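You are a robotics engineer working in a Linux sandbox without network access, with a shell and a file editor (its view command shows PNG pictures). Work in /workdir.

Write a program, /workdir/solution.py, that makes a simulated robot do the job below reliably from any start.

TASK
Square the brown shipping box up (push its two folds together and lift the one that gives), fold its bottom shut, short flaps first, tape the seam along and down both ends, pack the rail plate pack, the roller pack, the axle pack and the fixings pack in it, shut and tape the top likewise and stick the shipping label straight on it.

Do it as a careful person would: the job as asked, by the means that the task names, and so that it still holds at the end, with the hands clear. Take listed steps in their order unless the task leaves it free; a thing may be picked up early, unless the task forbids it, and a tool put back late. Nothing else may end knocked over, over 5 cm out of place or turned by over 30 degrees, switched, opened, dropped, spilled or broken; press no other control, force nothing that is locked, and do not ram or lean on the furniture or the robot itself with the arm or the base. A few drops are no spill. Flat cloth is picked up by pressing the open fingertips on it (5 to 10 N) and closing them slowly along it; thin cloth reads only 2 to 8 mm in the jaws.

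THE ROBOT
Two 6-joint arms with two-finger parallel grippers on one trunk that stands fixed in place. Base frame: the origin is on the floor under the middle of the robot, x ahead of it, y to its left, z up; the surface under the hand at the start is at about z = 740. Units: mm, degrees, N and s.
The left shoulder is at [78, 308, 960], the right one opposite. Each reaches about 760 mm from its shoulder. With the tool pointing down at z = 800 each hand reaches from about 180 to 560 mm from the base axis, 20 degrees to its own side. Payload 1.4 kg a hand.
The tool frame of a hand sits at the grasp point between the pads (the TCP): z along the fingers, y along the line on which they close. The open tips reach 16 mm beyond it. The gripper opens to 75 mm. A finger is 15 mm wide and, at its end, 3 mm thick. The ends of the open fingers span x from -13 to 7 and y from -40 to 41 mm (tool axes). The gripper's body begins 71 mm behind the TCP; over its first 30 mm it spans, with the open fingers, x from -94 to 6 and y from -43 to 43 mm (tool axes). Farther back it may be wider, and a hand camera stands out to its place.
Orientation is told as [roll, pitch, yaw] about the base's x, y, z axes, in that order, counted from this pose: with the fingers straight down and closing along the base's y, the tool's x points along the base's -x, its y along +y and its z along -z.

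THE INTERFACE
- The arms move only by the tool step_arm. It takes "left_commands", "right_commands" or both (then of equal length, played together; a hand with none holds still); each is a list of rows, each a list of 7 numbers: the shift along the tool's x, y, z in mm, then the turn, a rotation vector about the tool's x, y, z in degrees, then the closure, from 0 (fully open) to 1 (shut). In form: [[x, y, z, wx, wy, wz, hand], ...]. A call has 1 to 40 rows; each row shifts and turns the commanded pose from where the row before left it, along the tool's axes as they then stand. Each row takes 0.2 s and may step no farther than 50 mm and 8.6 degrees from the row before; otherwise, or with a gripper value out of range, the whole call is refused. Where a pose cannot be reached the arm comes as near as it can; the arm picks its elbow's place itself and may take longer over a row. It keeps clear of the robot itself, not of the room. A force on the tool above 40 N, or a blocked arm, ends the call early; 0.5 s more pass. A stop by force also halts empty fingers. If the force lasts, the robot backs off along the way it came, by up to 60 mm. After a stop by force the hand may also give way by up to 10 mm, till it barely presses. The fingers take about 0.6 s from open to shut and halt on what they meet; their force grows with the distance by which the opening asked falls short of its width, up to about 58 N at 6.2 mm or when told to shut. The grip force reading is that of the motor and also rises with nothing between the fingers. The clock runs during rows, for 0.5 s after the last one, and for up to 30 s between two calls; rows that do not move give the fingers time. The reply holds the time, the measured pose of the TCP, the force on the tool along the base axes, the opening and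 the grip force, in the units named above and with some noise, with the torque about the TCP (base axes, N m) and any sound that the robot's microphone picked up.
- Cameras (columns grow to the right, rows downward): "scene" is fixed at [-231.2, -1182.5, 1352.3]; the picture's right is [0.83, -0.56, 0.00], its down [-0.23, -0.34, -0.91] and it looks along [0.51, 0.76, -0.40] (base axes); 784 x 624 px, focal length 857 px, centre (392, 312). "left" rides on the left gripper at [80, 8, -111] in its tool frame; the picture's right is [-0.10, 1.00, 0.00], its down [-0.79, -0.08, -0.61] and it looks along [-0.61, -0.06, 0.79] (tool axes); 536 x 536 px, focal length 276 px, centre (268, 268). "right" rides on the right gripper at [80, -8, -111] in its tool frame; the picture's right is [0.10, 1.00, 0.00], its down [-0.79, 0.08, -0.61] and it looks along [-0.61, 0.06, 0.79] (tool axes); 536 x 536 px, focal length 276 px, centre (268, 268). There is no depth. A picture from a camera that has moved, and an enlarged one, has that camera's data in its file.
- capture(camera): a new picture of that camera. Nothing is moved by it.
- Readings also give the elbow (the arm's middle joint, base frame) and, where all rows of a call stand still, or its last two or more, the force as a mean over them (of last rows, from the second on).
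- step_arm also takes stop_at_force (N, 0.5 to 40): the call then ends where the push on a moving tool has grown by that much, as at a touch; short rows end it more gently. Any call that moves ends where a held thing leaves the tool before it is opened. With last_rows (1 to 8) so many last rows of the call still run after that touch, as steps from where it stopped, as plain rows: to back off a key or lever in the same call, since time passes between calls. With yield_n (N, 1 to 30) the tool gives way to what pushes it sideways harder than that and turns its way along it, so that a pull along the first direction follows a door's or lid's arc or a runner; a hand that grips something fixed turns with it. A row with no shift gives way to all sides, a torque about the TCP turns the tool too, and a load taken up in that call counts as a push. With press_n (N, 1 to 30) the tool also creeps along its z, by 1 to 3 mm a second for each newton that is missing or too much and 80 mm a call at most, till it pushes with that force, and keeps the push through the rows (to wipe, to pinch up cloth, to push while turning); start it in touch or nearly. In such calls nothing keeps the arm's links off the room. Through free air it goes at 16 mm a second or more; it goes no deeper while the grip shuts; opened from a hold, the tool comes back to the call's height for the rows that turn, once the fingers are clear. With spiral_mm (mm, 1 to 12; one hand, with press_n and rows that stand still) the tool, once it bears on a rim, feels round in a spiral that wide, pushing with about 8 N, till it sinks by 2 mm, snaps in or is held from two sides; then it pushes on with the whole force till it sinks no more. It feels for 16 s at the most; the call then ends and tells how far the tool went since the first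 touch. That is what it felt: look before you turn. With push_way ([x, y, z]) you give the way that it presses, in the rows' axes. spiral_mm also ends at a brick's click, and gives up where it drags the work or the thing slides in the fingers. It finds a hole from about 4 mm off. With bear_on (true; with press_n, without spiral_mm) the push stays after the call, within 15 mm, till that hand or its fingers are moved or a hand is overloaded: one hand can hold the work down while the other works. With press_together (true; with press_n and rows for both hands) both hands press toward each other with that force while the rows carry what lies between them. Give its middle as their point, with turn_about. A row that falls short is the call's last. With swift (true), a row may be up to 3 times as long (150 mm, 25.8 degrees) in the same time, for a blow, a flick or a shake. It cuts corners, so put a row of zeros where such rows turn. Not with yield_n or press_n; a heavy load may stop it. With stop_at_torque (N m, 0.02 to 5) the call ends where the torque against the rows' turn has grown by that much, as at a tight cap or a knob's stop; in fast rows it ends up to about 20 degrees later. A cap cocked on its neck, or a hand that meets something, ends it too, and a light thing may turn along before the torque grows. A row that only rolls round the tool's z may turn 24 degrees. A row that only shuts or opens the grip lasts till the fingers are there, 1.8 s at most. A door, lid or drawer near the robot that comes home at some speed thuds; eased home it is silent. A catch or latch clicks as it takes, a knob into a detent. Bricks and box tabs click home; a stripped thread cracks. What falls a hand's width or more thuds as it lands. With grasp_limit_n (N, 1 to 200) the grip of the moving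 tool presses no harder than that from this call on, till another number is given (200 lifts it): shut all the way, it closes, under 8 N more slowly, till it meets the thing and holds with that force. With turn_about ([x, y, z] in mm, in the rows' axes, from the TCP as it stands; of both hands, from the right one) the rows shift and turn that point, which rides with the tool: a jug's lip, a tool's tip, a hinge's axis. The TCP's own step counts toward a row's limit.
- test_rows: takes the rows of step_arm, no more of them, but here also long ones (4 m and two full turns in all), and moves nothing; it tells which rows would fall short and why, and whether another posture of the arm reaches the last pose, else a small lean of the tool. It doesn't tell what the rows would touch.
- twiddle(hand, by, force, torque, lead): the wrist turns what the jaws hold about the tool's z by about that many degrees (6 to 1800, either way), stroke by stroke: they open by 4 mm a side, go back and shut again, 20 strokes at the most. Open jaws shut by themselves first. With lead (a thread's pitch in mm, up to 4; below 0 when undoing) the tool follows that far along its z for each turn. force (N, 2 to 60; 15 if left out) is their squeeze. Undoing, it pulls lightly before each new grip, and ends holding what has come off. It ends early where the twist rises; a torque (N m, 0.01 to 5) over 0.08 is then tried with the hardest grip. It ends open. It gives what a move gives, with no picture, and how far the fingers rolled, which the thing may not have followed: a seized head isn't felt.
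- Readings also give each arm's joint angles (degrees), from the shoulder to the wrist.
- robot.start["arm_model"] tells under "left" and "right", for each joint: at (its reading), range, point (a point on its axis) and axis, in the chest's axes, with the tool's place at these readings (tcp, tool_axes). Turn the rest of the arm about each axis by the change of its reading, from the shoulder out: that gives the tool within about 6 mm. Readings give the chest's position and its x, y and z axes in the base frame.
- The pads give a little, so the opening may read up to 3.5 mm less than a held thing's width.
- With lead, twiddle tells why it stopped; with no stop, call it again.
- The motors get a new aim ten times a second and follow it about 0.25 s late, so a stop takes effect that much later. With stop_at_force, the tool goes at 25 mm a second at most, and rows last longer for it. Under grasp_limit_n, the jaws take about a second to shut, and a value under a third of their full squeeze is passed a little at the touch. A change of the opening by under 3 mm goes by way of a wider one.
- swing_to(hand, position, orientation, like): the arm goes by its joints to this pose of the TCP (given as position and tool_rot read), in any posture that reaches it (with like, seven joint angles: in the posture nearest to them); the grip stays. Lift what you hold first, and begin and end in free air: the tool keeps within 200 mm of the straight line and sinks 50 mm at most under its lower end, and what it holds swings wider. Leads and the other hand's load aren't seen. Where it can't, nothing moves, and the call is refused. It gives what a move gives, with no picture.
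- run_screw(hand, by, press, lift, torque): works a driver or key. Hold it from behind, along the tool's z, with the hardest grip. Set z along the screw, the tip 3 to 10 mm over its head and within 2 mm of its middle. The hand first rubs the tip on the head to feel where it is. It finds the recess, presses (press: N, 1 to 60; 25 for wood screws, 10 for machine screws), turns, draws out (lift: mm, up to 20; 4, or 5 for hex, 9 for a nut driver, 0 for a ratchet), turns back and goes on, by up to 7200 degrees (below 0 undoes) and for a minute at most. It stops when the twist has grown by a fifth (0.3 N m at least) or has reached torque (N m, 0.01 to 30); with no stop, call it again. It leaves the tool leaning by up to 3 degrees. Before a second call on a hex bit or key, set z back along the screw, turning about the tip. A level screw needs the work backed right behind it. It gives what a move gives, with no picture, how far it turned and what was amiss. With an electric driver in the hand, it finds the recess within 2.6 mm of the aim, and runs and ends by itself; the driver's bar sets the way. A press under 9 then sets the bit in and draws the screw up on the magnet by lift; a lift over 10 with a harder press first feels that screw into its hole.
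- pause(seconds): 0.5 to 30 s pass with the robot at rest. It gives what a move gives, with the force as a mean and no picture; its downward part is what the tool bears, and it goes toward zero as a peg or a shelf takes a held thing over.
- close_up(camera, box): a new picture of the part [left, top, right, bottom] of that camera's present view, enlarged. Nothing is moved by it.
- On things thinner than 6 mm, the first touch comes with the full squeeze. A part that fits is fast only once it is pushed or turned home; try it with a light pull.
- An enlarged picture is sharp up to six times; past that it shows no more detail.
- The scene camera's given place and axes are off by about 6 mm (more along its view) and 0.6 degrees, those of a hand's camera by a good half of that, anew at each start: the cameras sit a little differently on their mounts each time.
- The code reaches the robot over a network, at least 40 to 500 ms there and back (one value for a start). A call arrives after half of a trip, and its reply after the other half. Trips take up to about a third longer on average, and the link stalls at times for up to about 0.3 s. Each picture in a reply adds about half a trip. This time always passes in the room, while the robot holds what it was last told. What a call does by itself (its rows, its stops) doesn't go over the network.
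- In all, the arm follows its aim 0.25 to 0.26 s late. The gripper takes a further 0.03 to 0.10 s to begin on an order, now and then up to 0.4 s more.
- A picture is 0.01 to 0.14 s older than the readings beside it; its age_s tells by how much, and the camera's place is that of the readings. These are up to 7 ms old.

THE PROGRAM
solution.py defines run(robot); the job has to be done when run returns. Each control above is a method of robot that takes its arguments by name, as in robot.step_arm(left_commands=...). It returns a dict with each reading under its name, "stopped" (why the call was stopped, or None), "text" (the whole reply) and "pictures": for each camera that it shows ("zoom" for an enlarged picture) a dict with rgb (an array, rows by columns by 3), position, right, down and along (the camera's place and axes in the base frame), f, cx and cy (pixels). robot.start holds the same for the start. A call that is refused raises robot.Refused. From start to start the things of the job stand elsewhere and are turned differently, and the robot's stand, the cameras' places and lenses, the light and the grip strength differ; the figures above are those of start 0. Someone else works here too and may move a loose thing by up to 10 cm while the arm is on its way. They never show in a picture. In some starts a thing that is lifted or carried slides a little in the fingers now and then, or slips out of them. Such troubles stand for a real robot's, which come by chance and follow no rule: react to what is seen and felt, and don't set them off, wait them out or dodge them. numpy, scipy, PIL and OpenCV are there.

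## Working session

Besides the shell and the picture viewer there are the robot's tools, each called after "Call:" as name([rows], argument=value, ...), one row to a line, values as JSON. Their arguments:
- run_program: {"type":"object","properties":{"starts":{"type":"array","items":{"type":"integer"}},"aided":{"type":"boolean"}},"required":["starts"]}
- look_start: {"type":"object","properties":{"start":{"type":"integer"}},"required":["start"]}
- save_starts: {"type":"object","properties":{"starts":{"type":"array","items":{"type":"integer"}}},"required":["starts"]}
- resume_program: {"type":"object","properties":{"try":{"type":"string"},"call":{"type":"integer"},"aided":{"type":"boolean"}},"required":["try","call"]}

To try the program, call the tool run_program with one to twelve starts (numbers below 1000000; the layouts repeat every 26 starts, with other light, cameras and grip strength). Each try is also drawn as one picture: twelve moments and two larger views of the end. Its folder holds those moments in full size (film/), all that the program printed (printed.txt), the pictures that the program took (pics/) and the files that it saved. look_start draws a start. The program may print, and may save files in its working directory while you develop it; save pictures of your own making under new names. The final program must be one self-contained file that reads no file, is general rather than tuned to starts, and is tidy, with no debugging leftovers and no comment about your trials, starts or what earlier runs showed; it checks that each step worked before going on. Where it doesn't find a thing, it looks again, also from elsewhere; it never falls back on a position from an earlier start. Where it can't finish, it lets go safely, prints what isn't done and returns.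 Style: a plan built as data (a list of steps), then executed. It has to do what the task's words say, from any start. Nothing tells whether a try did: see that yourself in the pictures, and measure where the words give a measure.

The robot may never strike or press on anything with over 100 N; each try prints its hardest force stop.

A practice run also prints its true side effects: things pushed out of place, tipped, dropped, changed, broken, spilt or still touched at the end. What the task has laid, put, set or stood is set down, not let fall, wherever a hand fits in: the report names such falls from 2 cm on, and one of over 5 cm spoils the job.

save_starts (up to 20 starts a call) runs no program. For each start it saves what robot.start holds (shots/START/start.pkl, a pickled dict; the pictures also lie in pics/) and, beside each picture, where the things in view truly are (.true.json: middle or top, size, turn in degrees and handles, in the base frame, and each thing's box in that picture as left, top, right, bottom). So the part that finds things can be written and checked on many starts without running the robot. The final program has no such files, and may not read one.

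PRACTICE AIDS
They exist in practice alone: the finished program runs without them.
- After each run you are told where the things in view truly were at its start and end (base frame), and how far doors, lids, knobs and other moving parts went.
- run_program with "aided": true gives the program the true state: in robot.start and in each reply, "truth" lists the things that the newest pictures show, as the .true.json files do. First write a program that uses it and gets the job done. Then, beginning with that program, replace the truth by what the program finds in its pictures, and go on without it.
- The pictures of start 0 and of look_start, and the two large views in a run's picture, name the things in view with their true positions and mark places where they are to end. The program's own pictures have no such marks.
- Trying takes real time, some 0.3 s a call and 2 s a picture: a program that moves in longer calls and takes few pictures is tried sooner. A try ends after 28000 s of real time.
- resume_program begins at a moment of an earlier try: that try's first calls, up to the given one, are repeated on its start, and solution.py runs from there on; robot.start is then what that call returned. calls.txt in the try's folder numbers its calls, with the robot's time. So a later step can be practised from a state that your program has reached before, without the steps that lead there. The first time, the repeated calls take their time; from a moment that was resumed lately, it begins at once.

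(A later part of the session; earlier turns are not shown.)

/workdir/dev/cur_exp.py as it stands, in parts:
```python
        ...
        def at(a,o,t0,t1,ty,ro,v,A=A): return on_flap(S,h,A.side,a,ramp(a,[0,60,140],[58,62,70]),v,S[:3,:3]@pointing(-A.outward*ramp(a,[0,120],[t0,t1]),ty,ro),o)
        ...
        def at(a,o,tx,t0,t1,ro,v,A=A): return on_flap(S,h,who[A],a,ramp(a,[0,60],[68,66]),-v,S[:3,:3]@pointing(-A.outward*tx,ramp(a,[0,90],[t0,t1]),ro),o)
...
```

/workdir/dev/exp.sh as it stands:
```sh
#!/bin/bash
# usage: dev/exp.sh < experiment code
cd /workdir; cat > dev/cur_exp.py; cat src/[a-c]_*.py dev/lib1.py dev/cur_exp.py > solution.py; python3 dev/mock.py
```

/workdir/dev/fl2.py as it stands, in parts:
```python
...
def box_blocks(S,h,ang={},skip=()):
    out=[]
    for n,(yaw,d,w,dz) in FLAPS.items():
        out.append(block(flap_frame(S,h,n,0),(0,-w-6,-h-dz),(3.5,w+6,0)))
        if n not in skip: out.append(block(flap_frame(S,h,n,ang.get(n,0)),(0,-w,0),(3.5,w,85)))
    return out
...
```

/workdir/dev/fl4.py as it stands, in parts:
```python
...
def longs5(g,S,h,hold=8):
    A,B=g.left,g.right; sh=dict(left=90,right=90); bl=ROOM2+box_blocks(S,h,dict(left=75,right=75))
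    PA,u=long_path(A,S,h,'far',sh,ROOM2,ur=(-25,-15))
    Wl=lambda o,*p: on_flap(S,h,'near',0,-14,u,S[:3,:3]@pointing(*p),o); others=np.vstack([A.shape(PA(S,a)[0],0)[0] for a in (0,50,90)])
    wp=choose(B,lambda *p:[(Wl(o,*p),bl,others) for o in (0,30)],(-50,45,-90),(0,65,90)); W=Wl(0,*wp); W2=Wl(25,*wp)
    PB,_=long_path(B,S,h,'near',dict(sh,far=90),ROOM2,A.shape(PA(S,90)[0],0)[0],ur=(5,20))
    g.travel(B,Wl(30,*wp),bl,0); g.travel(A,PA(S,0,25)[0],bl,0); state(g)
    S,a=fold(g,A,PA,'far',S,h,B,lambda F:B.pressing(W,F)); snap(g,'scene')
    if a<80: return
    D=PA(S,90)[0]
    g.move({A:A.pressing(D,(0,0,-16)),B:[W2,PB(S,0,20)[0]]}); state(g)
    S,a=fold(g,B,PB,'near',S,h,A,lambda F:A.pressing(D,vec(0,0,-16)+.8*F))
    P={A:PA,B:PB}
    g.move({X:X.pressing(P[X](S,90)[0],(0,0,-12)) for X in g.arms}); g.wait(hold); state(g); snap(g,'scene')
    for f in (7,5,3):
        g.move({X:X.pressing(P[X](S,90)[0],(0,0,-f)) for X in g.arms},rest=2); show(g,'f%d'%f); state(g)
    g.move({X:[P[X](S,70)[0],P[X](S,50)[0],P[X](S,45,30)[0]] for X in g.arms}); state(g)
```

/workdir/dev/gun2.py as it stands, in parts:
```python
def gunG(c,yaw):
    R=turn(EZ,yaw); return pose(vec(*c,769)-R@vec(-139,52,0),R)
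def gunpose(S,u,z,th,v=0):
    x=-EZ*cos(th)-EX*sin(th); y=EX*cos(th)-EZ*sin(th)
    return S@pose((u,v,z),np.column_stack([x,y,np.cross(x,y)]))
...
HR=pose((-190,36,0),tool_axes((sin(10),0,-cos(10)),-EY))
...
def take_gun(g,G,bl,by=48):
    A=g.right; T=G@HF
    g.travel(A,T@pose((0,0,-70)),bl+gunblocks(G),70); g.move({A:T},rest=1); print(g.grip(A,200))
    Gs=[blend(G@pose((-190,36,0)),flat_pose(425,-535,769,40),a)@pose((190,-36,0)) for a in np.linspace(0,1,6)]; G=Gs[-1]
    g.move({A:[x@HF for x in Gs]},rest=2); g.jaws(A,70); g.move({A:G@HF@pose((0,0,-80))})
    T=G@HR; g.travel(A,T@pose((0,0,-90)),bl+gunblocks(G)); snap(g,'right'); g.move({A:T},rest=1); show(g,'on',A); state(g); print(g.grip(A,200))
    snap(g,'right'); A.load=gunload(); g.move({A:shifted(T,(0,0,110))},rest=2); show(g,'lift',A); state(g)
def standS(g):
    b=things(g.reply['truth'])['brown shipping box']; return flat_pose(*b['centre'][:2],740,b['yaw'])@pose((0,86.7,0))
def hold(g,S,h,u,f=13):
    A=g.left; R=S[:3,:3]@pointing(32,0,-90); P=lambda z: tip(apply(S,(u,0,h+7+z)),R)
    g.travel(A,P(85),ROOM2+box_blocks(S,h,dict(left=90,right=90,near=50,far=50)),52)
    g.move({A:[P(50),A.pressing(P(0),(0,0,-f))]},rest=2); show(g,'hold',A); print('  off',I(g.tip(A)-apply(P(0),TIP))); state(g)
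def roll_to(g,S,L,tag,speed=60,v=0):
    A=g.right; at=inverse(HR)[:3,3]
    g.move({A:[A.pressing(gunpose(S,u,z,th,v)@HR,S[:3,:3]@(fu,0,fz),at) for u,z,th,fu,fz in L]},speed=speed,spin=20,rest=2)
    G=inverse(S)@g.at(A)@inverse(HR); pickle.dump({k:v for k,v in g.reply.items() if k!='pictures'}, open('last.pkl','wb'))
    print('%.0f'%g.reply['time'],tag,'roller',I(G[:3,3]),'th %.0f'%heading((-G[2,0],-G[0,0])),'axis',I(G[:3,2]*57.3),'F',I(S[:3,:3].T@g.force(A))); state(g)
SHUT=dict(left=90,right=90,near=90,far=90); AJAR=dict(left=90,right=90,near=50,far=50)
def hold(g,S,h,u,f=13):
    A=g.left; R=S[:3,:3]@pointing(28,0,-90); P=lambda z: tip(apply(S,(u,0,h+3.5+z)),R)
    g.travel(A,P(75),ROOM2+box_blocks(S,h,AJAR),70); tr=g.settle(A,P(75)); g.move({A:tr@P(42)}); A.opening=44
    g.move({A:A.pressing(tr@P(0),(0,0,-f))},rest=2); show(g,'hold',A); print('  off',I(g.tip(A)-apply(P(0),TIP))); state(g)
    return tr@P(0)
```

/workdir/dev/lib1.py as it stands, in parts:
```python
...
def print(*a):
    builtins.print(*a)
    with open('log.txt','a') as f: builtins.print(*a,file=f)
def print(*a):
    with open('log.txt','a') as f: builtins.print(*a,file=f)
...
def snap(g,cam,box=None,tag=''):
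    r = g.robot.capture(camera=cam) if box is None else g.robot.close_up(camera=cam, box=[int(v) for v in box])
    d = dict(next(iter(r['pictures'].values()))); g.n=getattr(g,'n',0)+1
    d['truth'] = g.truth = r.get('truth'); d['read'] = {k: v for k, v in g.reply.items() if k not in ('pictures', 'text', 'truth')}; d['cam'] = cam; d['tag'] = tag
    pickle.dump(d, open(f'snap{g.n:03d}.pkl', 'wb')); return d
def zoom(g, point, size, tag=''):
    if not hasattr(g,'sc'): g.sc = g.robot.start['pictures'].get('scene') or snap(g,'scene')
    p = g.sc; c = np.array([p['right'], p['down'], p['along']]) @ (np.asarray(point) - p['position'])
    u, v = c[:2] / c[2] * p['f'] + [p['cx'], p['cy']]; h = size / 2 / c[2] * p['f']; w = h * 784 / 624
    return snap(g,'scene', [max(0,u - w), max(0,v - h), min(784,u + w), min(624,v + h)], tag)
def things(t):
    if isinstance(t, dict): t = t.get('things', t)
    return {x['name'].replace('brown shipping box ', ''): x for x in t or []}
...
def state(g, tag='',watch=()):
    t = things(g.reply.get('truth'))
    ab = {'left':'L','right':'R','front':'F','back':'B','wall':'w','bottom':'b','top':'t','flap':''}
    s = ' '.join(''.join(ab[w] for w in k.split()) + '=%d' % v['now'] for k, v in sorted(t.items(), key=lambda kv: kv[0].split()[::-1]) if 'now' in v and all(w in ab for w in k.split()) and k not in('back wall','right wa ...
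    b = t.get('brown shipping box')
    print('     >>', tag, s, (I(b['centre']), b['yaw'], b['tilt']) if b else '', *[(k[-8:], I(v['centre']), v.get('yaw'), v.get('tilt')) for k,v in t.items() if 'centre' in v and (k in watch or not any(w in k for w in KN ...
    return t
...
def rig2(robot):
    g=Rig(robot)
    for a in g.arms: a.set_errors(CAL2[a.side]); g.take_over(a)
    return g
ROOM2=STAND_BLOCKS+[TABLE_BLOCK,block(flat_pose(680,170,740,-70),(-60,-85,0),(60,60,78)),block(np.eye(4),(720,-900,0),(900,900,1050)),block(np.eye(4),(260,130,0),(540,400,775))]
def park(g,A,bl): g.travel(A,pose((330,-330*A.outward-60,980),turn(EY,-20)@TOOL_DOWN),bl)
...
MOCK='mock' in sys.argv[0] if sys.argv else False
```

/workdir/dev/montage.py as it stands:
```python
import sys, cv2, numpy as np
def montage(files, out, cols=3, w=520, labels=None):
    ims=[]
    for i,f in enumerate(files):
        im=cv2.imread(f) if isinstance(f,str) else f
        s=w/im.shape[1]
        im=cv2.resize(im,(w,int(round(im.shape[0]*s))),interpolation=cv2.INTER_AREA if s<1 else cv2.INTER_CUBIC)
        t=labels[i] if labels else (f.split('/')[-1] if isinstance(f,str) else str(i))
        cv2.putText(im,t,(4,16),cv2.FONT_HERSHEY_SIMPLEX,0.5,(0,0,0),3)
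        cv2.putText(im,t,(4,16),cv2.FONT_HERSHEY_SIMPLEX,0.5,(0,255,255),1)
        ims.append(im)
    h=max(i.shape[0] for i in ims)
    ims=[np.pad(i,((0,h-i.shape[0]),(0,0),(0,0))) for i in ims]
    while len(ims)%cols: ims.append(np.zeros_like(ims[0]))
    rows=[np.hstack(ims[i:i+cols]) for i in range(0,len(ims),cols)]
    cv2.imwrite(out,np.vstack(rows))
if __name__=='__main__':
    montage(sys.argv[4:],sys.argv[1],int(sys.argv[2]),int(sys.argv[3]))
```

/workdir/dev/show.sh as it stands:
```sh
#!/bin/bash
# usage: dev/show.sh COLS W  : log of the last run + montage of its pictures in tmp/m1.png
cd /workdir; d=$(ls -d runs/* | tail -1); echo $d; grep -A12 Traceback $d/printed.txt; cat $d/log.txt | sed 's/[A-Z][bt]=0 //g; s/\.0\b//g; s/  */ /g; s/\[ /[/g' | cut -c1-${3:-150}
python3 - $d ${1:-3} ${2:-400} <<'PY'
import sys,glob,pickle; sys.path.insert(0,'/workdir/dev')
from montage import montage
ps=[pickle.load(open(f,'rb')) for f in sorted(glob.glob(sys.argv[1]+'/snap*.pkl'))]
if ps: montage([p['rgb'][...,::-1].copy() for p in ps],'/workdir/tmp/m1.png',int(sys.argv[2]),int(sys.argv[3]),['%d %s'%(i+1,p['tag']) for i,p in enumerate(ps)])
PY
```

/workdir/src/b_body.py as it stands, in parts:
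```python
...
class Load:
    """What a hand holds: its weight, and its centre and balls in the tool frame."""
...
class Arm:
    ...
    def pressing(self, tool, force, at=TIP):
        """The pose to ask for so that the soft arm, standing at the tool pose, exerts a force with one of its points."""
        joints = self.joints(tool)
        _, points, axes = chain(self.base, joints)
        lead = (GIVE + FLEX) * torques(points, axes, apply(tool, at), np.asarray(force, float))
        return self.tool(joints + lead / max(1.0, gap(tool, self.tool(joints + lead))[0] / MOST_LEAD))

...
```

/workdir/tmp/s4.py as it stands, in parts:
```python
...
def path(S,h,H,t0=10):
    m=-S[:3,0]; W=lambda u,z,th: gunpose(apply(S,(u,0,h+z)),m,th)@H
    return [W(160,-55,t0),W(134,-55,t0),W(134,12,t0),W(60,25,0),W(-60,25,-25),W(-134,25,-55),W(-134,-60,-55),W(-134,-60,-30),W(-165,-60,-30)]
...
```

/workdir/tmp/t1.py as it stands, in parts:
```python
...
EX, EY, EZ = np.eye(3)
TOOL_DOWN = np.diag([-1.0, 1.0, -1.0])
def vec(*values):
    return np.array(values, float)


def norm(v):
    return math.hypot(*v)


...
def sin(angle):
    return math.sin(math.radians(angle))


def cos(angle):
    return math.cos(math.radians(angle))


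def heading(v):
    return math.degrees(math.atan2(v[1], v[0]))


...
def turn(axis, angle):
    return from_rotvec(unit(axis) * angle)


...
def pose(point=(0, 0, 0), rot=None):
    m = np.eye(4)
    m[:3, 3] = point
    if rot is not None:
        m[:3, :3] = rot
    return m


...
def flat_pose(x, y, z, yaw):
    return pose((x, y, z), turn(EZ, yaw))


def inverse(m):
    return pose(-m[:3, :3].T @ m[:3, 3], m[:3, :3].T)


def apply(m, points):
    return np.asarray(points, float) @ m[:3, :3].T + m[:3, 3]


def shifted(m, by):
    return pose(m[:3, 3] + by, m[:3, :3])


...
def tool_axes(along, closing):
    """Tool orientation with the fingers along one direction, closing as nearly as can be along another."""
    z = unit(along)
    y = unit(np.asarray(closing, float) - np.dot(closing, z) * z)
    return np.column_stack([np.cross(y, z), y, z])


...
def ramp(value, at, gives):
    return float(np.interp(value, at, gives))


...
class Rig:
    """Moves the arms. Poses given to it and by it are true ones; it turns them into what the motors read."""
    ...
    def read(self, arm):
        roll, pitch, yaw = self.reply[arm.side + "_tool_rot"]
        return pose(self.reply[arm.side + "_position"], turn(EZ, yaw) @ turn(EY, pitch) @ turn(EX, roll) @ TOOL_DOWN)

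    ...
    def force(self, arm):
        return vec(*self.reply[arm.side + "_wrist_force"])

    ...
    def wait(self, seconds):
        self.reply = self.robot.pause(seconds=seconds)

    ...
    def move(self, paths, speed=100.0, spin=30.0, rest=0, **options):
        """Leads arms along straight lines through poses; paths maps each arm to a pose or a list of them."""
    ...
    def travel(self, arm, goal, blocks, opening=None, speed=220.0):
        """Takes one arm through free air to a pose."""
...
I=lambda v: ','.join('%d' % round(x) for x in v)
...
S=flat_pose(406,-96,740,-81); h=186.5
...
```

View /workdir/tmp/m1.png

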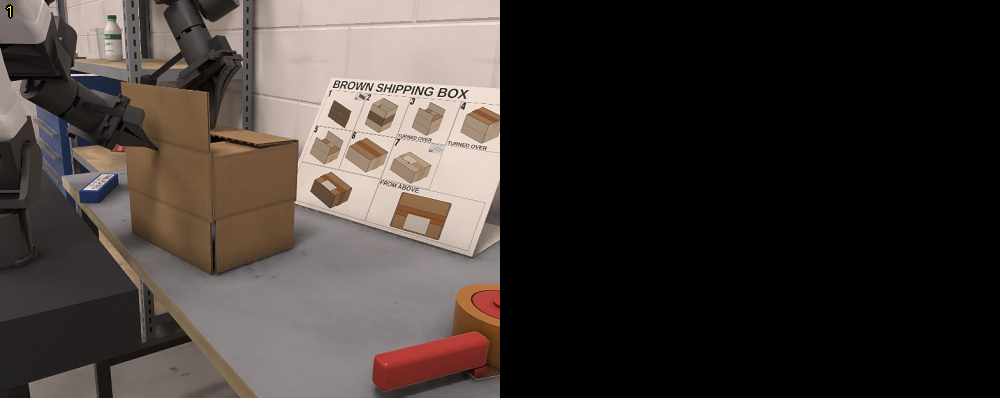

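```bash
cd /workdir; cat >> dev/lib1.py <<'E'
_move=Rig.move
def _saving(g,*a,**k):
    try: _move(g,*a,**k)
    finally:
        with open('rigstate.txt','a') as f: builtins.print(repr((g.reply['time'],[(g.command[A].tolist(),g.aim[A].tolist(),bool(g.squeeze[A]),float(A.opening),A.load.weight,A.load.centre.tolist(),A.load.balls.tolist()) for A in g.arms])),file=f)
Rig.move=_saving
def restore(g,st):
    for A,(c,a,s,o,*l) in zip(g.arms,st[1]): g.command[A],g.aim[A],g.squeeze[A],A.opening,A.load=np.array(c),np.array(a),s,o,Load(*l)
    if MOCK:
        for A in g.arms: g.robot.T[A.side]=g.command[A]
    return g
E
cat > dev/st.sh <<'E'
#!/bin/bash
# usage: dev/st.sh TRY CALL -> prints "ST=(...)" the rig state at that call (for restore(g,ST))
python3 - $1 $2 <<'P'
import sys
d='/workdir/runs/'+sys.argv[1]; t=[float(l.split()[1]) for l in open(d+'/calls.txt') if l.split()[0]==sys.argv[2]][0]
print('ST='+[l for l in open(d+'/rigstate.txt') if eval(l)[0]<=t+.11][-1])
P
E
chmod +x dev/st.sh
python3 - <<'E'
s=open('/workdir/dev/fl4.py').read()
i=s.index("    g.move({X:X.pressing(P[X](S,90)[0],(0,0,-12))"); j=s.index("    g.move({X:[P[X](S,70)")
s=s[:i]+"    g.move({X:X.pressing(P[X](S,90)[0],(0,0,-8)) for X in g.arms}); g.wait(hold); state(g)\n"+s[j:]
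open('/workdir/dev/fl4.py','w').write(s)
E
( cat dev/fl2.py dev/gun2.py dev/fl4.py; cat <<'E'
def run(robot):
    g=rig2(robot); S=flat_pose(406,-96,740,-81); h=186.5
    longs5(g,S,h,20)
    if not MOCK: S=standS(g)
    bl=ROOM2+box_blocks(S,h,AJAR); park(g,g.left,bl)
    take_gun(g,gunG((512,-561),-10),bl)
    H=hold(g,S,h,-60)
    g.travel(g.right,gunpose(S,180,140,10)@HR,ROOM2+box_blocks(S,h,SHUT))
    roll_to(g,S,[(160,140,10,0,0)],'near'); snap(g,'scene')
    roll_to(g,S,[(135.5,140,10,0,0),(135.5,140,10,-4,0)],'wall')
    roll_to(g,S,[(135.5,186,10,-4,0)],'up'); zoom(g,apply(S,(100,0,h)),300)
    roll_to(g,S,[(132,198,8,-3,-3),(120,202,5,0,-5),(60,202,5,0,-5)],'top'); zoom(g,apply(S,(100,0,h)),300)
    print([ (k,v) for k,v in things(g.reply['truth']).items() if 'tape' in k])
E
) | FROM=/workdir/runs/028_start2/last.pkl dev/exp.sh 2>&1 | tail
```

```text
  best left 23 -19,53,6,-83,29,14,22
  best right 37 -20,56,90
  best right 21 20,60,47,54,49,45,37
```

Call:
resume_program(try="032_start2", call=103, aided=true)

```text
start 2: the program ran to its end; ended at 645 s after 56 calls; force stops 0; side effects: order back bottom is still touched; order front bottom is still touched; order gun is still touched; picture: runs/040_start2/film.png
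truly, at the start (base frame, mm): brown shipping box middle [428.0, -150.0, 742.0], turned -75.0 degrees; rail plate pack middle [421.0, 72.0, 754.0], turned 174.0 degrees; brown shipping box inside top [385.0, -162.0, 828.0], turned -75.0 degrees; roller pack middle [397.0, 161.0, 755.0], turned 19.0 degrees; axle pack middle [502.0, 164.0, 751.0], turned 88.0 degrees; fixings pack middle [419.0, 299.0, 757.0], turned 63.0 degrees; shipping label middle [655.0, 160.0, 815.0], turned -70.0 degrees; brown shipping box left bottom flap middle [332.0, -140.0, 749.0], turned to 0.0 degrees (shut 90.0, open 0.0); brown shipping box front bottom flap middle [338.0, -175.0, 742.0], turned to 0.0 degrees (shut 90.0, open 0.0); brown shipping box left wall middle [419.0, -116.0, 749.0], turned to 2.0 degrees (shut 90.0, open 0.0); brown shipping box left top flap middle [506.0, -93.0, 749.0], turned to 0.0 degrees (shut 90.0, open 0.0); brown shipping box front top flap middle [519.0, -126.0, 742.0], turned to 0.0 degrees (shut 90.0, open 0.0); brown shipping box back bottom flap middle [382.0, -339.0, 752.0], turned to 0.0 degrees (shut 90.0, open 0.0); brown shipping box back wall middle [473.0, -314.0, 752.0], turned to 178.0 degrees (shut 90.0, open 0.0); brown shipping box right bottom flap middle [395.0, -372.0, 745.0], turned to -0.0 degrees (shut 90.0, open 0.0); brown shipping box right wall middle [482.0, -348.0, 745.0], turned to 2.0 degrees (shut 90.0, open 0.0)
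truly, at the end (base frame, mm): brown shipping box middle [318.0, -108.0, 876.0], turned -78.0 degrees; rail plate pack middle [308.0, 291.0, 754.0], turned -122.0 degrees; brown shipping box inside top [403.0, -90.0, 921.0], turned -78.0 degrees; brown shipping box left bottom flap middle [386.0, -17.0, 922.0], turned to 92.0 degrees (shut 90.0, open 0.0); red tape gun middle [418.0, -266.0, 1038.0], turned -134.0 degrees; brown shipping box front bottom flap middle [361.0, -99.0, 927.0], turned to 90.3 degrees (shut 90.0, open 0.0); brown shipping box left wall middle [378.0, 26.0, 876.0], turned to 87.7 degrees (shut 90.0, open 0.0); brown shipping box back bottom flap middle [447.0, -87.0, 927.0], turned to 90.3 degrees (shut 90.0, open 0.0); brown shipping box back wall middle [489.0, -78.0, 876.0], turned to 92.3 degrees (shut 90.0, open 0.0); brown shipping box right bottom flap middle [422.0, -170.0, 922.0], turned to 91.0 degrees (shut 90.0, open 0.0); brown shipping box left top flap middle [378.0, 26.0, 786.0], turned to -0.0 degrees (shut 90.0, open 0.0); brown shipping box front top flap middle [319.0, -108.0, 783.0], turned to 0.9 degrees (shut 90.0, open 0.0); brown shipping box back top flap middle [488.0, -78.0, 783.0], turned to 1.4 degrees (shut 90.0, open 0.0); brown shipping box right wall middle [430.0, -212.0, 876.0], turned to 87.7 degrees (shut 90.0, open 0.0); brown shipping box right top flap middle [429.0, -212.0, 787.0], turned to -0.0 degrees (shut 90.0, open 0.0); label feeder middle [679.0, 169.0, 777.0], turned -70.0 degrees
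truly, parts that move: brown shipping box left bottom flap turns from 90 (shut) to 0 (open) degrees: 0 at the start, 0 to 92.2 on the way, 92 at the end; brown shipping box front bottom flap turns from 90 (shut) to 0 (open) degrees: 0 at the start, -1.4 to 90.3 on the way, 90.3 at the end; brown shipping box left wall turns from 90 (shut) to 0 (open) degrees: 2 at the start, 2 to 89.8 on the way, 87.7 at the end; brown shipping box left top flap turns from 90 (shut) to 0 (open) degrees: 0 at the start, 0 to 0 on the way, -0 at the end; brown shipping box front top flap turns from 90 (shut) to 0 (open) degrees: 0 at the start, -3 to 1.4 on the way, 0.9 at the end; brown shipping box back bottom flap turns from 90 (shut) to 0 (open) degrees: 0 at the start, -1.2 to 90.3 on the way, 90.3 at the end; brown shipping box back wall turns from 90 (shut) to 0 (open) degrees: 178 at the start, 90.2 to 178 on the way, 92.3 at the end; brown shipping box right bottom flap turns from 90 (shut) to 0 (open) degrees: -0 at the start, -0 to 91.1 on the way, 91 at the end
```

```bash
cd /workdir; dev/show.sh 2 600 300 | grep -v ' f[0-9]* a'
```

```text
runs/040_start2
 best left 23 -19,53,6,-83,29,14,22
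 best right 37 -20,56,90
 best right 21 20,60,47,54,49,45,37
 >> Bb=-1 Fb=-1 Lb=92 Rb=91 Lw=89 ('320,-109,876', -81, 90)
 >> Bb=90 Fb=-1 Lb=92 Rb=91 Ft=1 Lw=88 ('315,-109,876', -78, 90)
 >> Bb=90 Fb=90 Lb=92 Rb=91 Bt=2 Lw=88 ('319,-108,876', -78, 90)
 >> Bb=53 Fb=53 Lb=92 Rb=91 Bt=1 Lw=87 ('318,-109,876', -78, 90)
21.7
614 on r tip 429,-535,754 err 3,-1,1 F -2,1,0 w70
 >> Bb=53 Fb=53 Lb=92 Rb=91 Bt=1 Lw=87 ('318,-109,876', -78, 90) ('tape gun', '459,-490,769', 39, 0)
21.7
619 lift r tip 434,-534,864 err 8,0,0 F 0,1,-5 w22
 >> Bb=53 Fb=53 Lb=92 Rb=91 Bt=1 Lw=87 ('318,-109,876', -78, 90) ('tape gun', '460,-486,879', 40, 1)
628 hold l tip 387,-30,930 err 26,-32,57 F 1,0,16 w44
 off -3,2,0
 >> Bb=90 Fb=90 Lb=92 Rb=91 Bt=1 Lw=87 ('318,-108,876', -78, 90) ('tape gun', '460,-486,880', 40, 1)
637 near roller 161,8,148 th 10 axis 1,-57,-1 F 0,0,-5
 >> Bb=90 Fb=90 Lb=92 Rb=91 Bt=1 Lw=87 ('318,-108,876', -78, 90) ('tape gun', '455,-319,1013', 94, 92)
640 wall roller 136,7,150 th 11 axis 1,-57,-1 F 5,-1,-3
 >> Bb=90 Fb=90 Lb=92 Rb=91 Bt=1 Lw=87 ('318,-108,876', -78, 90) ('tape gun', '450,-299,1015', 93, 92)
641 up roller 136,2,187 th 11 axis 0,-57,0 F 5,1,-6
 >> Bb=90 Fb=90 Lb=92 Rb=91 Bt=1 Lw=87 ('318,-108,876', -78, 90) ('tape gun', '447,-300,1052', 99, 90)
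644 top roller 131,-32,158 th -4 axis -6,-56,8 F 6,0,-4
 >> Bb=90 Fb=90 Lb=92 Rb=91 Bt=1 Lw=87 ('318,-108,876', -78, 90) ('tape gun', '418,-266,1038', -134, 83)
[('red tape gun', {'name': 'red tape gun', 'centre': [418, -266, 1038], 'size': [307, 125, 58], 'yaw': -134, 'tilt': 83, 'foot_top_z': [876, 1200], 'handles': [[427, -238, 1129]]})]
```

View /workdir/tmp/m1.png

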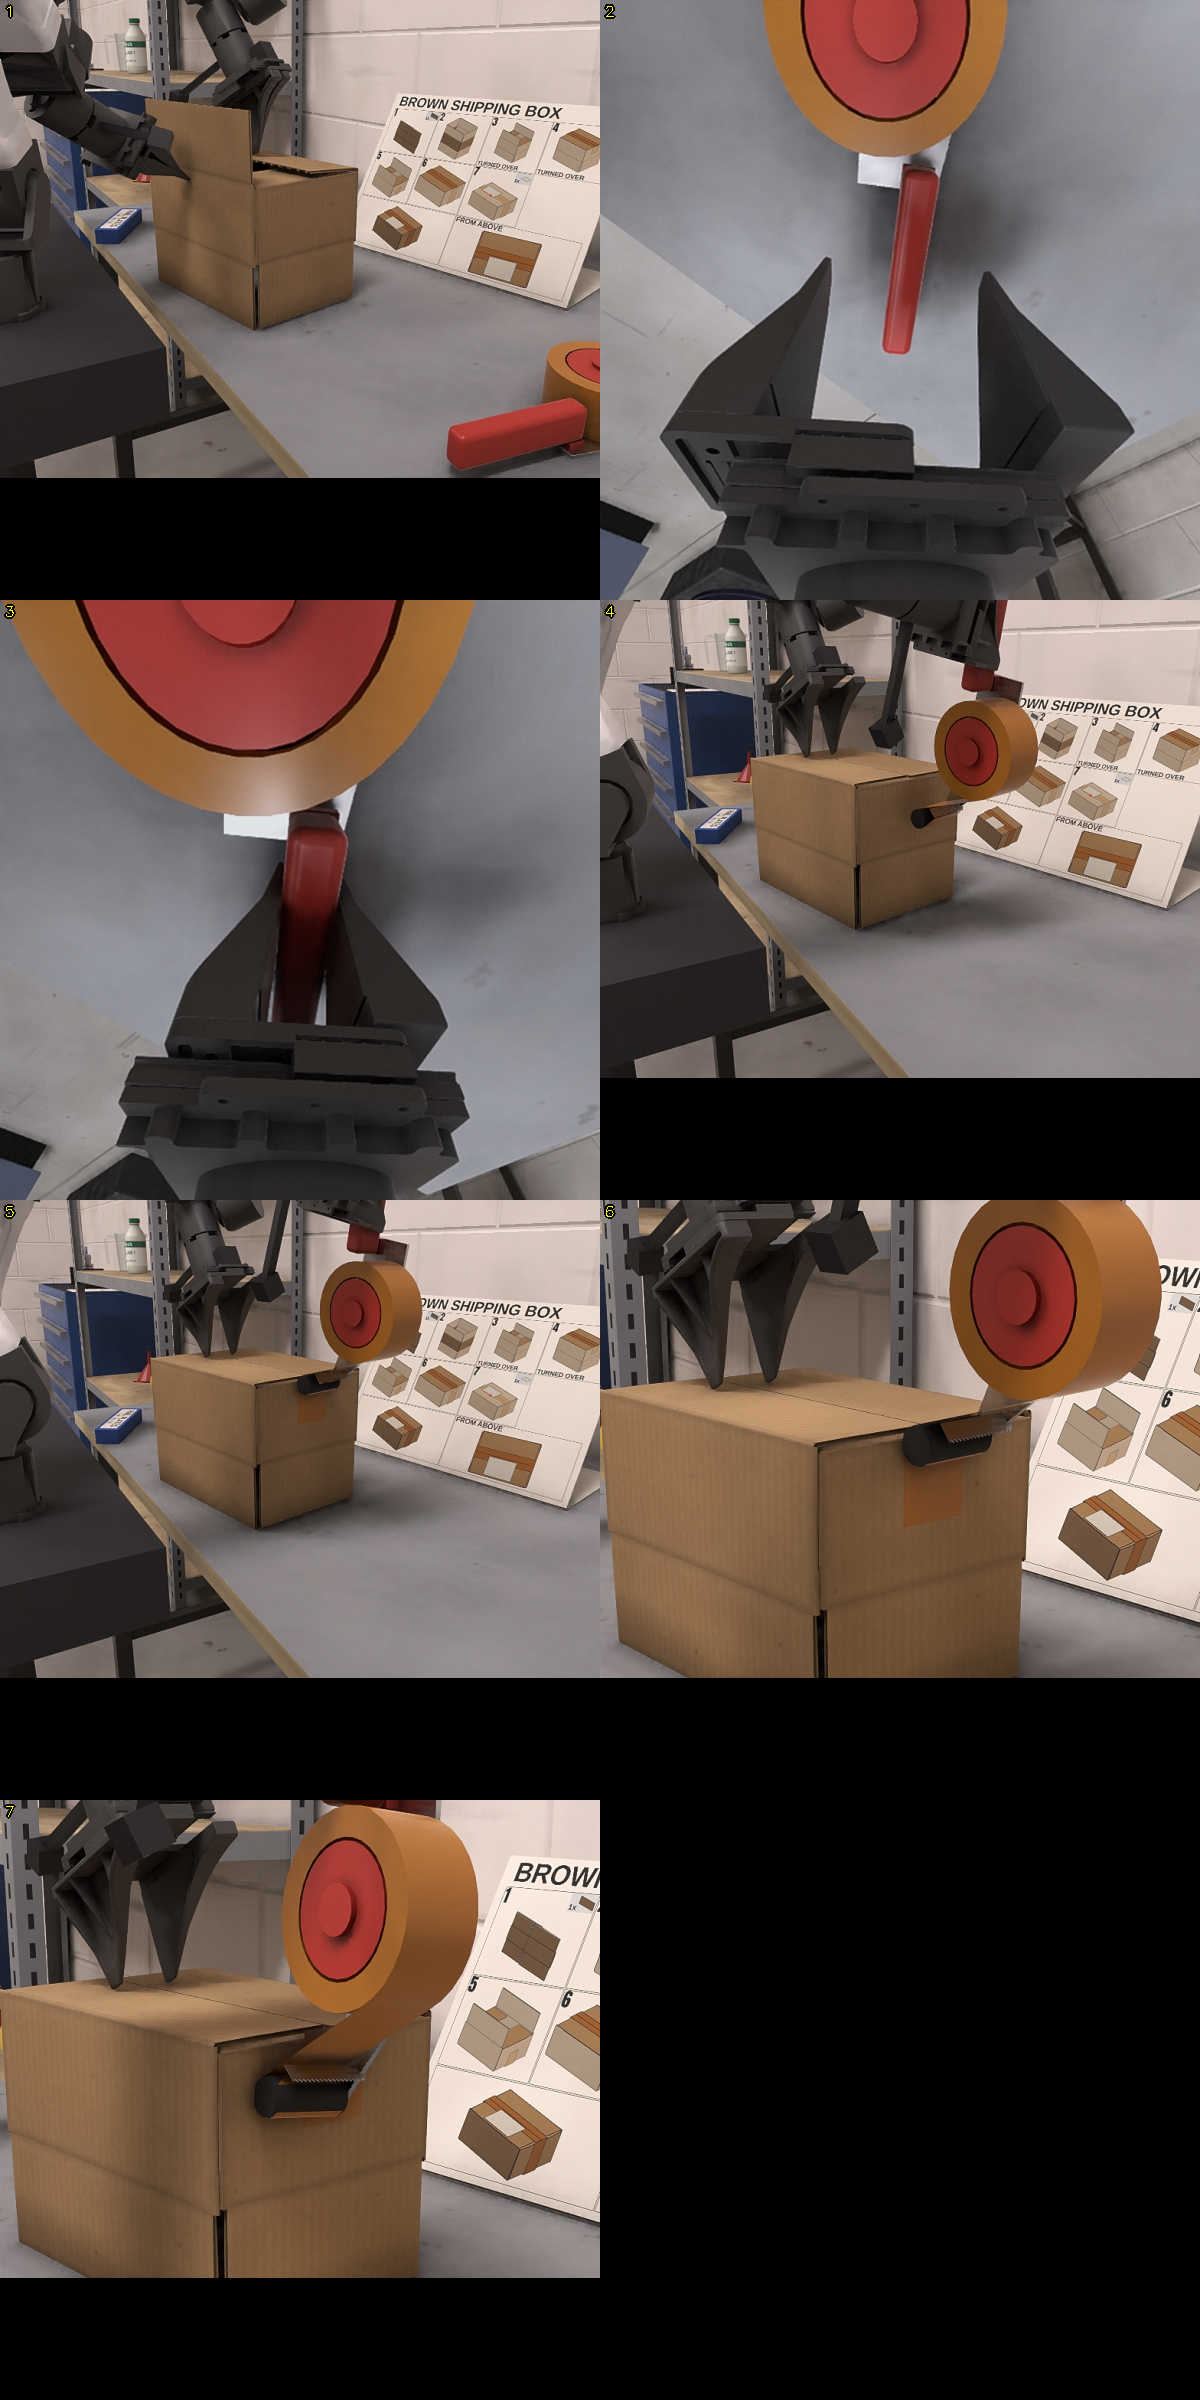

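```bash
cd /workdir
tail -12 runs/040_start2/calls.txt | tr '\n' ';'
cat > dev/gun3.py <<'E'
RHO=23.; FL=135.5-RHO; ARC=RHO*math.pi/2
def profile(s,h):
    "roller centre and outward normal; s = 0 in the middle of the top, positive toward the left end"
    a=min(max(abs(s)-FL,0)/ARC,1)*90; n=vec(-np.sign(s)*sin(a),0,cos(a))
    return vec(-np.sign(s)*min(abs(s),FL),0,h+15.5-RHO-max(0,abs(s)-FL-ARC))+RHO*n,n
SS=np.arange(-230,230.,1)
def where(g,S,h):
    G=inverse(S)@g.at(g.right)@inverse(HR); s=SS[np.argmin([norm((profile(s,h)[0]-G[:3,3])[::2]) for s in SS])]; return s,G
def stroke(g,S,h,s,end,th,force,step=lambda s: 9 if FL-12<abs(s)<FL+ARC+12 else 20):
    A=g.right; at=inverse(HR)[:3,3]
    for i in range(40):
        to=min(end,s+step(s)); p,n=profile(to,h); n=profile((s+to)/2,h)[1]; q=p+g.trim
        g.move({A:A.pressing(gunpose(S,q[0],q[2],th(to),q[1])@HR,-S[:3,:3]@n*force(to),at)},speed=50,spin=20,rest=1)
        s,G=where(g,S,h); p2,n=profile(s,h); e=p-G[:3,3]; e-=n*(e@n)
        if MOCK: s=to
        else: g.trim=g.trim+.4*e
        t=things(g.reply.get('truth')); b=t.get('brown shipping box')
        print('%.0f'%g.reply['time'],'to %d s %d v %.0f n %.0f th %.0f'%(to,s,G[1,3],(G[:3,3]-p2)@n,heading((-G[2,0],-G[0,0]))),'ax',I(G[::2,2][:2]*57.3),'F',I(S[:3,:3].T@g.force(A)+(0,0,4.5)),'trim',I(g.trim),*((I((inverse(S)@standS(g))[:2,3]),b['yaw']) if b else ()))
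        if s>=end-4: break
    return s
E

```

```text
148 625.0 s step_arm;149 626.0 s step_arm;150 628.1 s step_arm;151 636.0 s step_arm;152 637.3 s step_arm;153 637.4 s capture;154 639.6 s step_arm;155 641.3 s step_arm;156 641.4 s capture;157 641.5 s close_up;158 644.5 s step_arm;159 644.5 s close_up;
```

```bash
cd /workdir; ( cat dev/fl2.py dev/gun2.py dev/gun3.py; dev/st.sh 040_start2 153; cat <<'E'
def run(robot):
    g=restore(rig2(robot),ST); S=flat_pose(403.5,-91,740,-78); h=186.5; g.trim=vec(0,-7,-6)
    th=lambda s: ramp(s,[-150,-15,130],[10,5,-55]); f=lambda s: ramp(s,[120,150],[4,1.5])
    roll_to(g,S,[(150,129,10,0,0)],'near',v=-7)
    s=stroke(g,S,h,-192,-192,th,f); s=stroke(g,S,h,s,-15,th,f)
    A=g.left; T=g.at(A); g.move({A:[T,shifted(T,(0,0,30))]}); state(g); zoom(g,apply(S,(0,0,h)),330)
    g.move({A:[shifted(T,(-20,120,70)),pose((300,420,980),turn(EY,-20)@TOOL_DOWN)]}); state(g)
    s=stroke(g,S,h,s,105,th,f); state(g); zoom(g,apply(S,(0,0,h)),330)
    s=stroke(g,S,h,s,192,th,f); state(g); snap(g,'scene')
    g.move({A:pose((330,400,900),tool_axes((.3,-.55,-1),(1,.3,0)))}); snap(g,'left')
E
) | FROM=/workdir/runs/040_start2/last.pkl dev/exp.sh 2>&1 | tail
```

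```text
reach ok
```

Call:
resume_program(try="040_start2", call=153, aided=true)

```text
start 2: the program ran to its end; ended at 705 s after 56 calls; force stops 0; side effects: order gun is still touched; picture: runs/041_start2/film.png
truly, at the start (base frame, mm): brown shipping box middle [428.0, -150.0, 742.0], turned -75.0 degrees; rail plate pack middle [421.0, 72.0, 754.0], turned 174.0 degrees; brown shipping box inside top [385.0, -162.0, 828.0], turned -75.0 degrees; roller pack middle [397.0, 161.0, 755.0], turned 19.0 degrees; axle pack middle [502.0, 164.0, 751.0], turned 88.0 degrees; fixings pack middle [419.0, 299.0, 757.0], turned 63.0 degrees; shipping label middle [655.0, 160.0, 815.0], turned -70.0 degrees; brown shipping box left bottom flap middle [332.0, -140.0, 749.0], turned to 0.0 degrees (shut 90.0, open 0.0); brown shipping box front bottom flap middle [338.0, -175.0, 742.0], turned to 0.0 degrees (shut 90.0, open 0.0); brown shipping box left wall middle [419.0, -116.0, 749.0], turned to 2.0 degrees (shut 90.0, open 0.0); brown shipping box left top flap middle [506.0, -93.0, 749.0], turned to 0.0 degrees (shut 90.0, open 0.0); brown shipping box front top flap middle [519.0, -126.0, 742.0], turned to 0.0 degrees (shut 90.0, open 0.0); brown shipping box back bottom flap middle [382.0, -339.0, 752.0], turned to 0.0 degrees (shut 90.0, open 0.0); brown shipping box back wall middle [473.0, -314.0, 752.0], turned to 178.0 degrees (shut 90.0, open 0.0); brown shipping box right bottom flap middle [395.0, -372.0, 745.0], turned to -0.0 degrees (shut 90.0, open 0.0); brown shipping box right wall middle [482.0, -348.0, 745.0], turned to 2.0 degrees (shut 90.0, open 0.0)
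truly, at the end (base frame, mm): brown shipping box middle [319.0, -108.0, 876.0], turned -78.0 degrees; rail plate pack middle [308.0, 291.0, 754.0], turned -122.0 degrees; brown shipping box inside top [403.0, -90.0, 921.0], turned -78.0 degrees; roller pack middle [397.0, 161.0, 755.0], turned 19.0 degrees; axle pack middle [502.0, 164.0, 751.0], turned 88.0 degrees; fixings pack middle [419.0, 299.0, 757.0], turned 63.0 degrees; shipping label middle [655.0, 160.0, 815.0], turned -70.0 degrees; red tape gun middle [349.0, 143.0, 989.0], turned -78.0 degrees; brown shipping box left wall middle [378.0, 26.0, 876.0], turned to 87.7 degrees (shut 90.0, open 0.0); brown shipping box left top flap middle [378.0, 26.0, 787.0], turned to -0.0 degrees (shut 90.0, open 0.0); brown shipping box front bottom flap middle [361.0, -99.0, 927.0], turned to 90.2 degrees (shut 90.0, open 0.0); brown shipping box back bottom flap middle [447.0, -87.0, 927.0], turned to 90.2 degrees (shut 90.0, open 0.0); brown shipping box back wall middle [490.0, -78.0, 876.0], turned to 92.3 degrees (shut 90.0, open 0.0); brown shipping box front top flap middle [319.0, -108.0, 783.0], turned to 0.8 degrees (shut 90.0, open 0.0); brown shipping box back top flap middle [489.0, -78.0, 783.0], turned to 1.4 degrees (shut 90.0, open 0.0); brown shipping box right bottom flap middle [422.0, -170.0, 922.0], turned to 91.0 degrees (shut 90.0, open 0.0)
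truly, parts that move: brown shipping box left bottom flap turns from 90 (shut) to 0 (open) degrees: 0 at the start, 0 to 92.2 on the way, 92 at the end; brown shipping box front bottom flap turns from 90 (shut) to 0 (open) degrees: 0 at the start, -1.4 to 90.3 on the way, 90.2 at the end; brown shipping box left wall turns from 90 (shut) to 0 (open) degrees: 2 at the start, 2 to 89.8 on the way, 87.7 at the end; brown shipping box left top flap turns from 90 (shut) to 0 (open) degrees: 0 at the start, 0 to 0 on the way, -0 at the end; brown shipping box front top flap turns from 90 (shut) to 0 (open) degrees: 0 at the start, -3 to 1.4 on the way, 0.8 at the end; brown shipping box back bottom flap turns from 90 (shut) to 0 (open) degrees: 0 at the start, -1.2 to 90.3 on the way, 90.2 at the end; brown shipping box back wall turns from 90 (shut) to 0 (open) degrees: 178 at the start, 90.2 to 178 on the way, 92.3 at the end; brown shipping box right bottom flap turns from 90 (shut) to 0 (open) degrees: -0 at the start, -0 to 91.1 on the way, 91 at the end
```

```bash
cd /workdir; dev/show.sh 3 420 300
```

```text
runs/041_start2
640 near roller 151,-1,136 th 10 axis 1,-57,-1 F 1,0,-3
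 >> Bb=90 Fb=90 Lb=92 Rb=91 Bt=1 Lw=87 ('318,-108,876', -78, 90) ('tape gun', '447,-312,1001', 97, 91)
642 to -192 s -190 v -0 n -0 th 11 ax 0,-1 F 6,1,3 trim 0,-7,-7 -1,0 -78
643 to -170 s -175 v -4 n -0 th 11 ax 0,0 F 5,-1,-1 trim 0,-5,-5 -1,0 -78
644 to -155 s -159 v -3 n -1 th 11 ax 0,0 F 5,0,-1 trim 0,-4,-3 -1,0 -78
645 to -150 s -151 v -1 n -1 th 11 ax 0,0 F 5,-1,-1 trim 0,-3,-3 -1,0 -78
646 to -142 s -146 v -2 n -1 th 11 ax 0,0 F 5,0,-1 trim 0,-2,-1 -1,0 -78
647 to -137 s -144 v -5 n -0 th 10 ax 0,1 F 5,0,0 trim -1,-1,1 -1,0 -78
648 to -135 s -143 v -5 n -0 th 10 ax -1,2 F 5,-1,0 trim -1,2,4 -1,0 -78
649 to -134 s -141 v -5 n -0 th 10 ax -1,2 F 5,-1,0 trim -2,4,7 -1,0 -78
650 to -132 s -141 v -5 n 0 th 9 ax -1,3 F 5,-1,0 trim -3,6,10 -1,0 -78
651 to -132 s -140 v -5 n 1 th 9 ax -1,3 F 4,-3,-1 trim -5,8,13 -1,0 -78
652 to -131 s -139 v -4 n 1 th 9 ax -1,3 F 6,-1,-1 trim -6,9,16 -1,0 -78
653 to -130 s -129 v 3 n 3 th 9 ax -1,2 F 4,-1,1 trim -6,8,16 -1,1 -78
654 to -120 s -127 v 2 n 4 th 8 ax -1,2 F 3,0,1 trim -8,7,17 -1,1 -78
655 to -118 s -100 v -6 n 4 th 11 ax 1,3 F 1,-1,0 trim -1,10,17 -1,1 -78
656 to -80 s -82 v -0 n 3 th 7 ax 1,3 F 0,0,4 trim -2,10,17 -1,1 -78
658 to -62 s -67 v -0 n 3 th 6 ax 1,3 F 1,0,3 trim -4,10,17 -1,1 -78
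659 to -47 s -51 v -1 n 4 th 5 ax 0,3 F 1,0,2 trim -5,10,17 -1,1 -78
660 to -31 s -36 v -1 n 4 th 4 ax 0,3 F 0,2,4 trim -7,10,17 -1,1 -78
661 to -16 s -19 v -1 n 4 th 3 ax 0,3 F 1,-1,2 trim -8,11,17 -1,1 -78
 >> Bb=90 Fb=90 Lb=92 Rb=91 Bt=1 Lw=87 ('319,-108,876', -78, 90) ('tape gun', '422,-166,1079', 135, 88)
 >> Bb=90 Fb=90 Lb=92 Rb=91 Bt=1 Lw=87 ('319,-108,876', -78, 90) ('tape gun', '422,-166,1079', 135, 88)
670 to 1 s -1 v -1 n 4 th -3 ax 0,3 F 0,-1,2 trim -9,11,17 -1,1 -78
672 to 19 s 17 v -1 n 4 th -11 ax 0,3 F 0,0,2 trim -10,11,17 -1,1 -78
674 to 37 s 38 v 1 n 4 th -18 ax 0,3 F 1,-1,2 trim -9,11,17 -1,1 -78
676 to 58 s 63 v 2 n 4 th -26 ax 1,2 F 1,0,0 trim -7,10,17 -1,1 -78
678 to 83 s 95 v 6 n 4 th -34 ax 1,2 F 0,0,0 trim -3,8,17 -1,1 -78
679 to 105 s 117 v 9 n 4 th -42 ax 1,1 F 1,0,0 trim 2,4,18 -1,1 -78
 >> Bb=90 Fb=90 Lb=92 Rb=91 Bt=1 Lw=87 ('319,-108,876', -78, 90) ('tape gun', '369,80,1079', -76, 90)
681 to 126 s 117 v 2 n 7 th -53 ax -1,1 F 1,-1,0 trim -1,3,17 -1,1 -78
682 to 126 s 120 v 3 n 8 th -53 ax -1,1 F -1,1,1 trim -3,2,17 -1,1 -78
683 to 129 s 119 v 1 n 9 th -55 ax -1,0 F 2,0,0 trim -7,1,16 -1,1 -78
684 to 128 s 122 v 1 n 10 th -54 ax -1,0 F 1,-1,0 trim -9,1,15 -1,1 -78
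685 to 131 s 122 v -1 n 11 th -56 ax -2,1 F 2,-1,0 trim -12,1,13 -1,1 -78
686 to 131 s 125 v 1 n 13 th -56 ax -1,1 F 2,-1,0 trim -15,1,12 -1,1 -78
687 to 134 s 124 v -0 n 13 th -57 ax -2,0 F 1,0,-1 trim -18,1,10 -1,1 -78
688 to 133 s 127 v -2 n 12 th -57 ax -2,0 F 2,0,1 trim -20,2,8 -1,1 -78
689 to 136 s 128 v -2 n 13 th -57 ax -2,1 F 2,-1,0 trim -23,3,7 -1,1 -78
690 to 137 s 130 v -1 n 12 th -57 ax -2,0 F 1,-1,0 trim -25,3,5 -1,1 -78
691 to 139 s 132 v -1 n 12 th -58 ax -2,0 F 1,-1,0 trim -27,3,2 -1,1 -78
692 to 141 s 134 v -0 n 12 th -58 ax -2,0 F 2,0,0 trim -28,4,0 -1,1 -78
693 to 143 s 136 v -1 n 12 th -58 ax -2,0 F 2,-1,0 trim -30,4,-2 -1,1 -78
694 to 145 s 137 v -1 n 12 th -58 ax -2,0 F 1,-1,1 trim -31,4,-5 -1,1 -78
695 to 146 s 139 v -0 n 13 th -58 ax -2,0 F -3,1,2 trim -32,4,-7 -1,1 -78
696 to 148 s 143 v -1 n 13 th -58 ax -2,0 F 1,-1,0 trim -33,5,-9 -1,1 -78
696 to 152 s 144 v -0 n 14 th -58 ax -2,0 F 0,0,0 trim -33,5,-12 -1,1 -78
698 to 153 s 147 v -0 n 15 th -58 ax -2,0 F 2,0,1 trim -34,5,-15 -1,1 -78
698 to 156 s 154 v 1 n 14 th -58 ax -2,0 F 0,0,1 trim -34,5,-15 -1,1 -78
699 to 163 s 161 v 1 n 14 th -58 ax -2,0 F 2,-1,1 trim -34,5,-16 -1,1 -78
701 to 181 s 179 v 0 n 15 th -58 ax -2,0 F 0,0,1 trim -34,5,-17 -1,1 -78
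702 to 192 s 190 v 1 n 15 th -58 ax -2,0 F -1,-1,1 trim -34,4,-18 -1,1 -78
 >> Bb=90 Fb=90 Lb=92 Rb=91 Bt=1 Lw=87 ('319,-108,876', -78, 90) ('tape gun', '349,143,989', -78, 91)
```

View /workdir/tmp/m1.png

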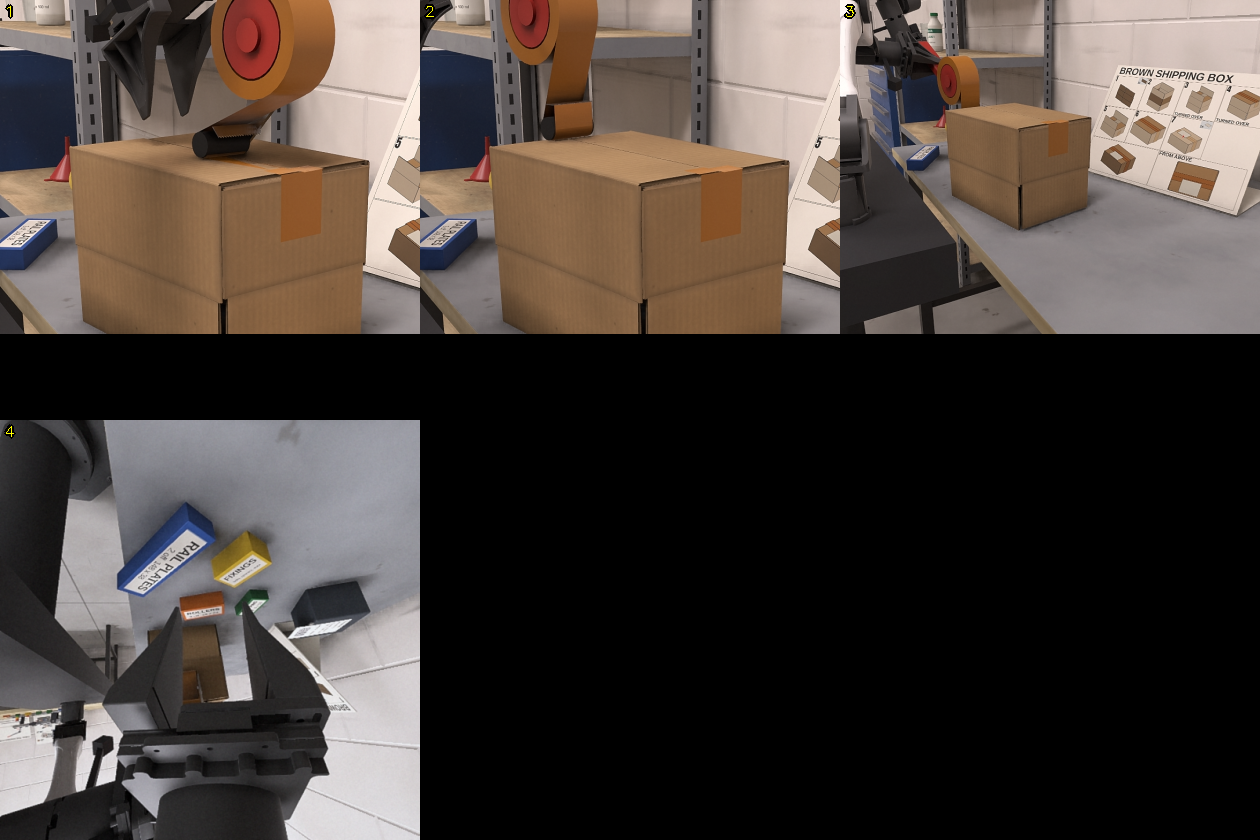

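```bash
cd /workdir; python3 - <<'E'
import pickle,sys,cv2; sys.path.insert(0,'dev')
from montage import montage
L=lambda f: pickle.load(open(f,'rb'))['rgb'][...,::-1].copy()
a=L('runs/041_start2/snap001.pkl')[150:470,310:710]; b=L('runs/040_start2/snap006.pkl')[190:460,330:668]; c=L('runs/040_start2/snap007.pkl')[230:500,280:618]
montage([a,b,c],'tmp/m1.png',3,480,['a','b','c'])
E
```

```text
(no output)
```

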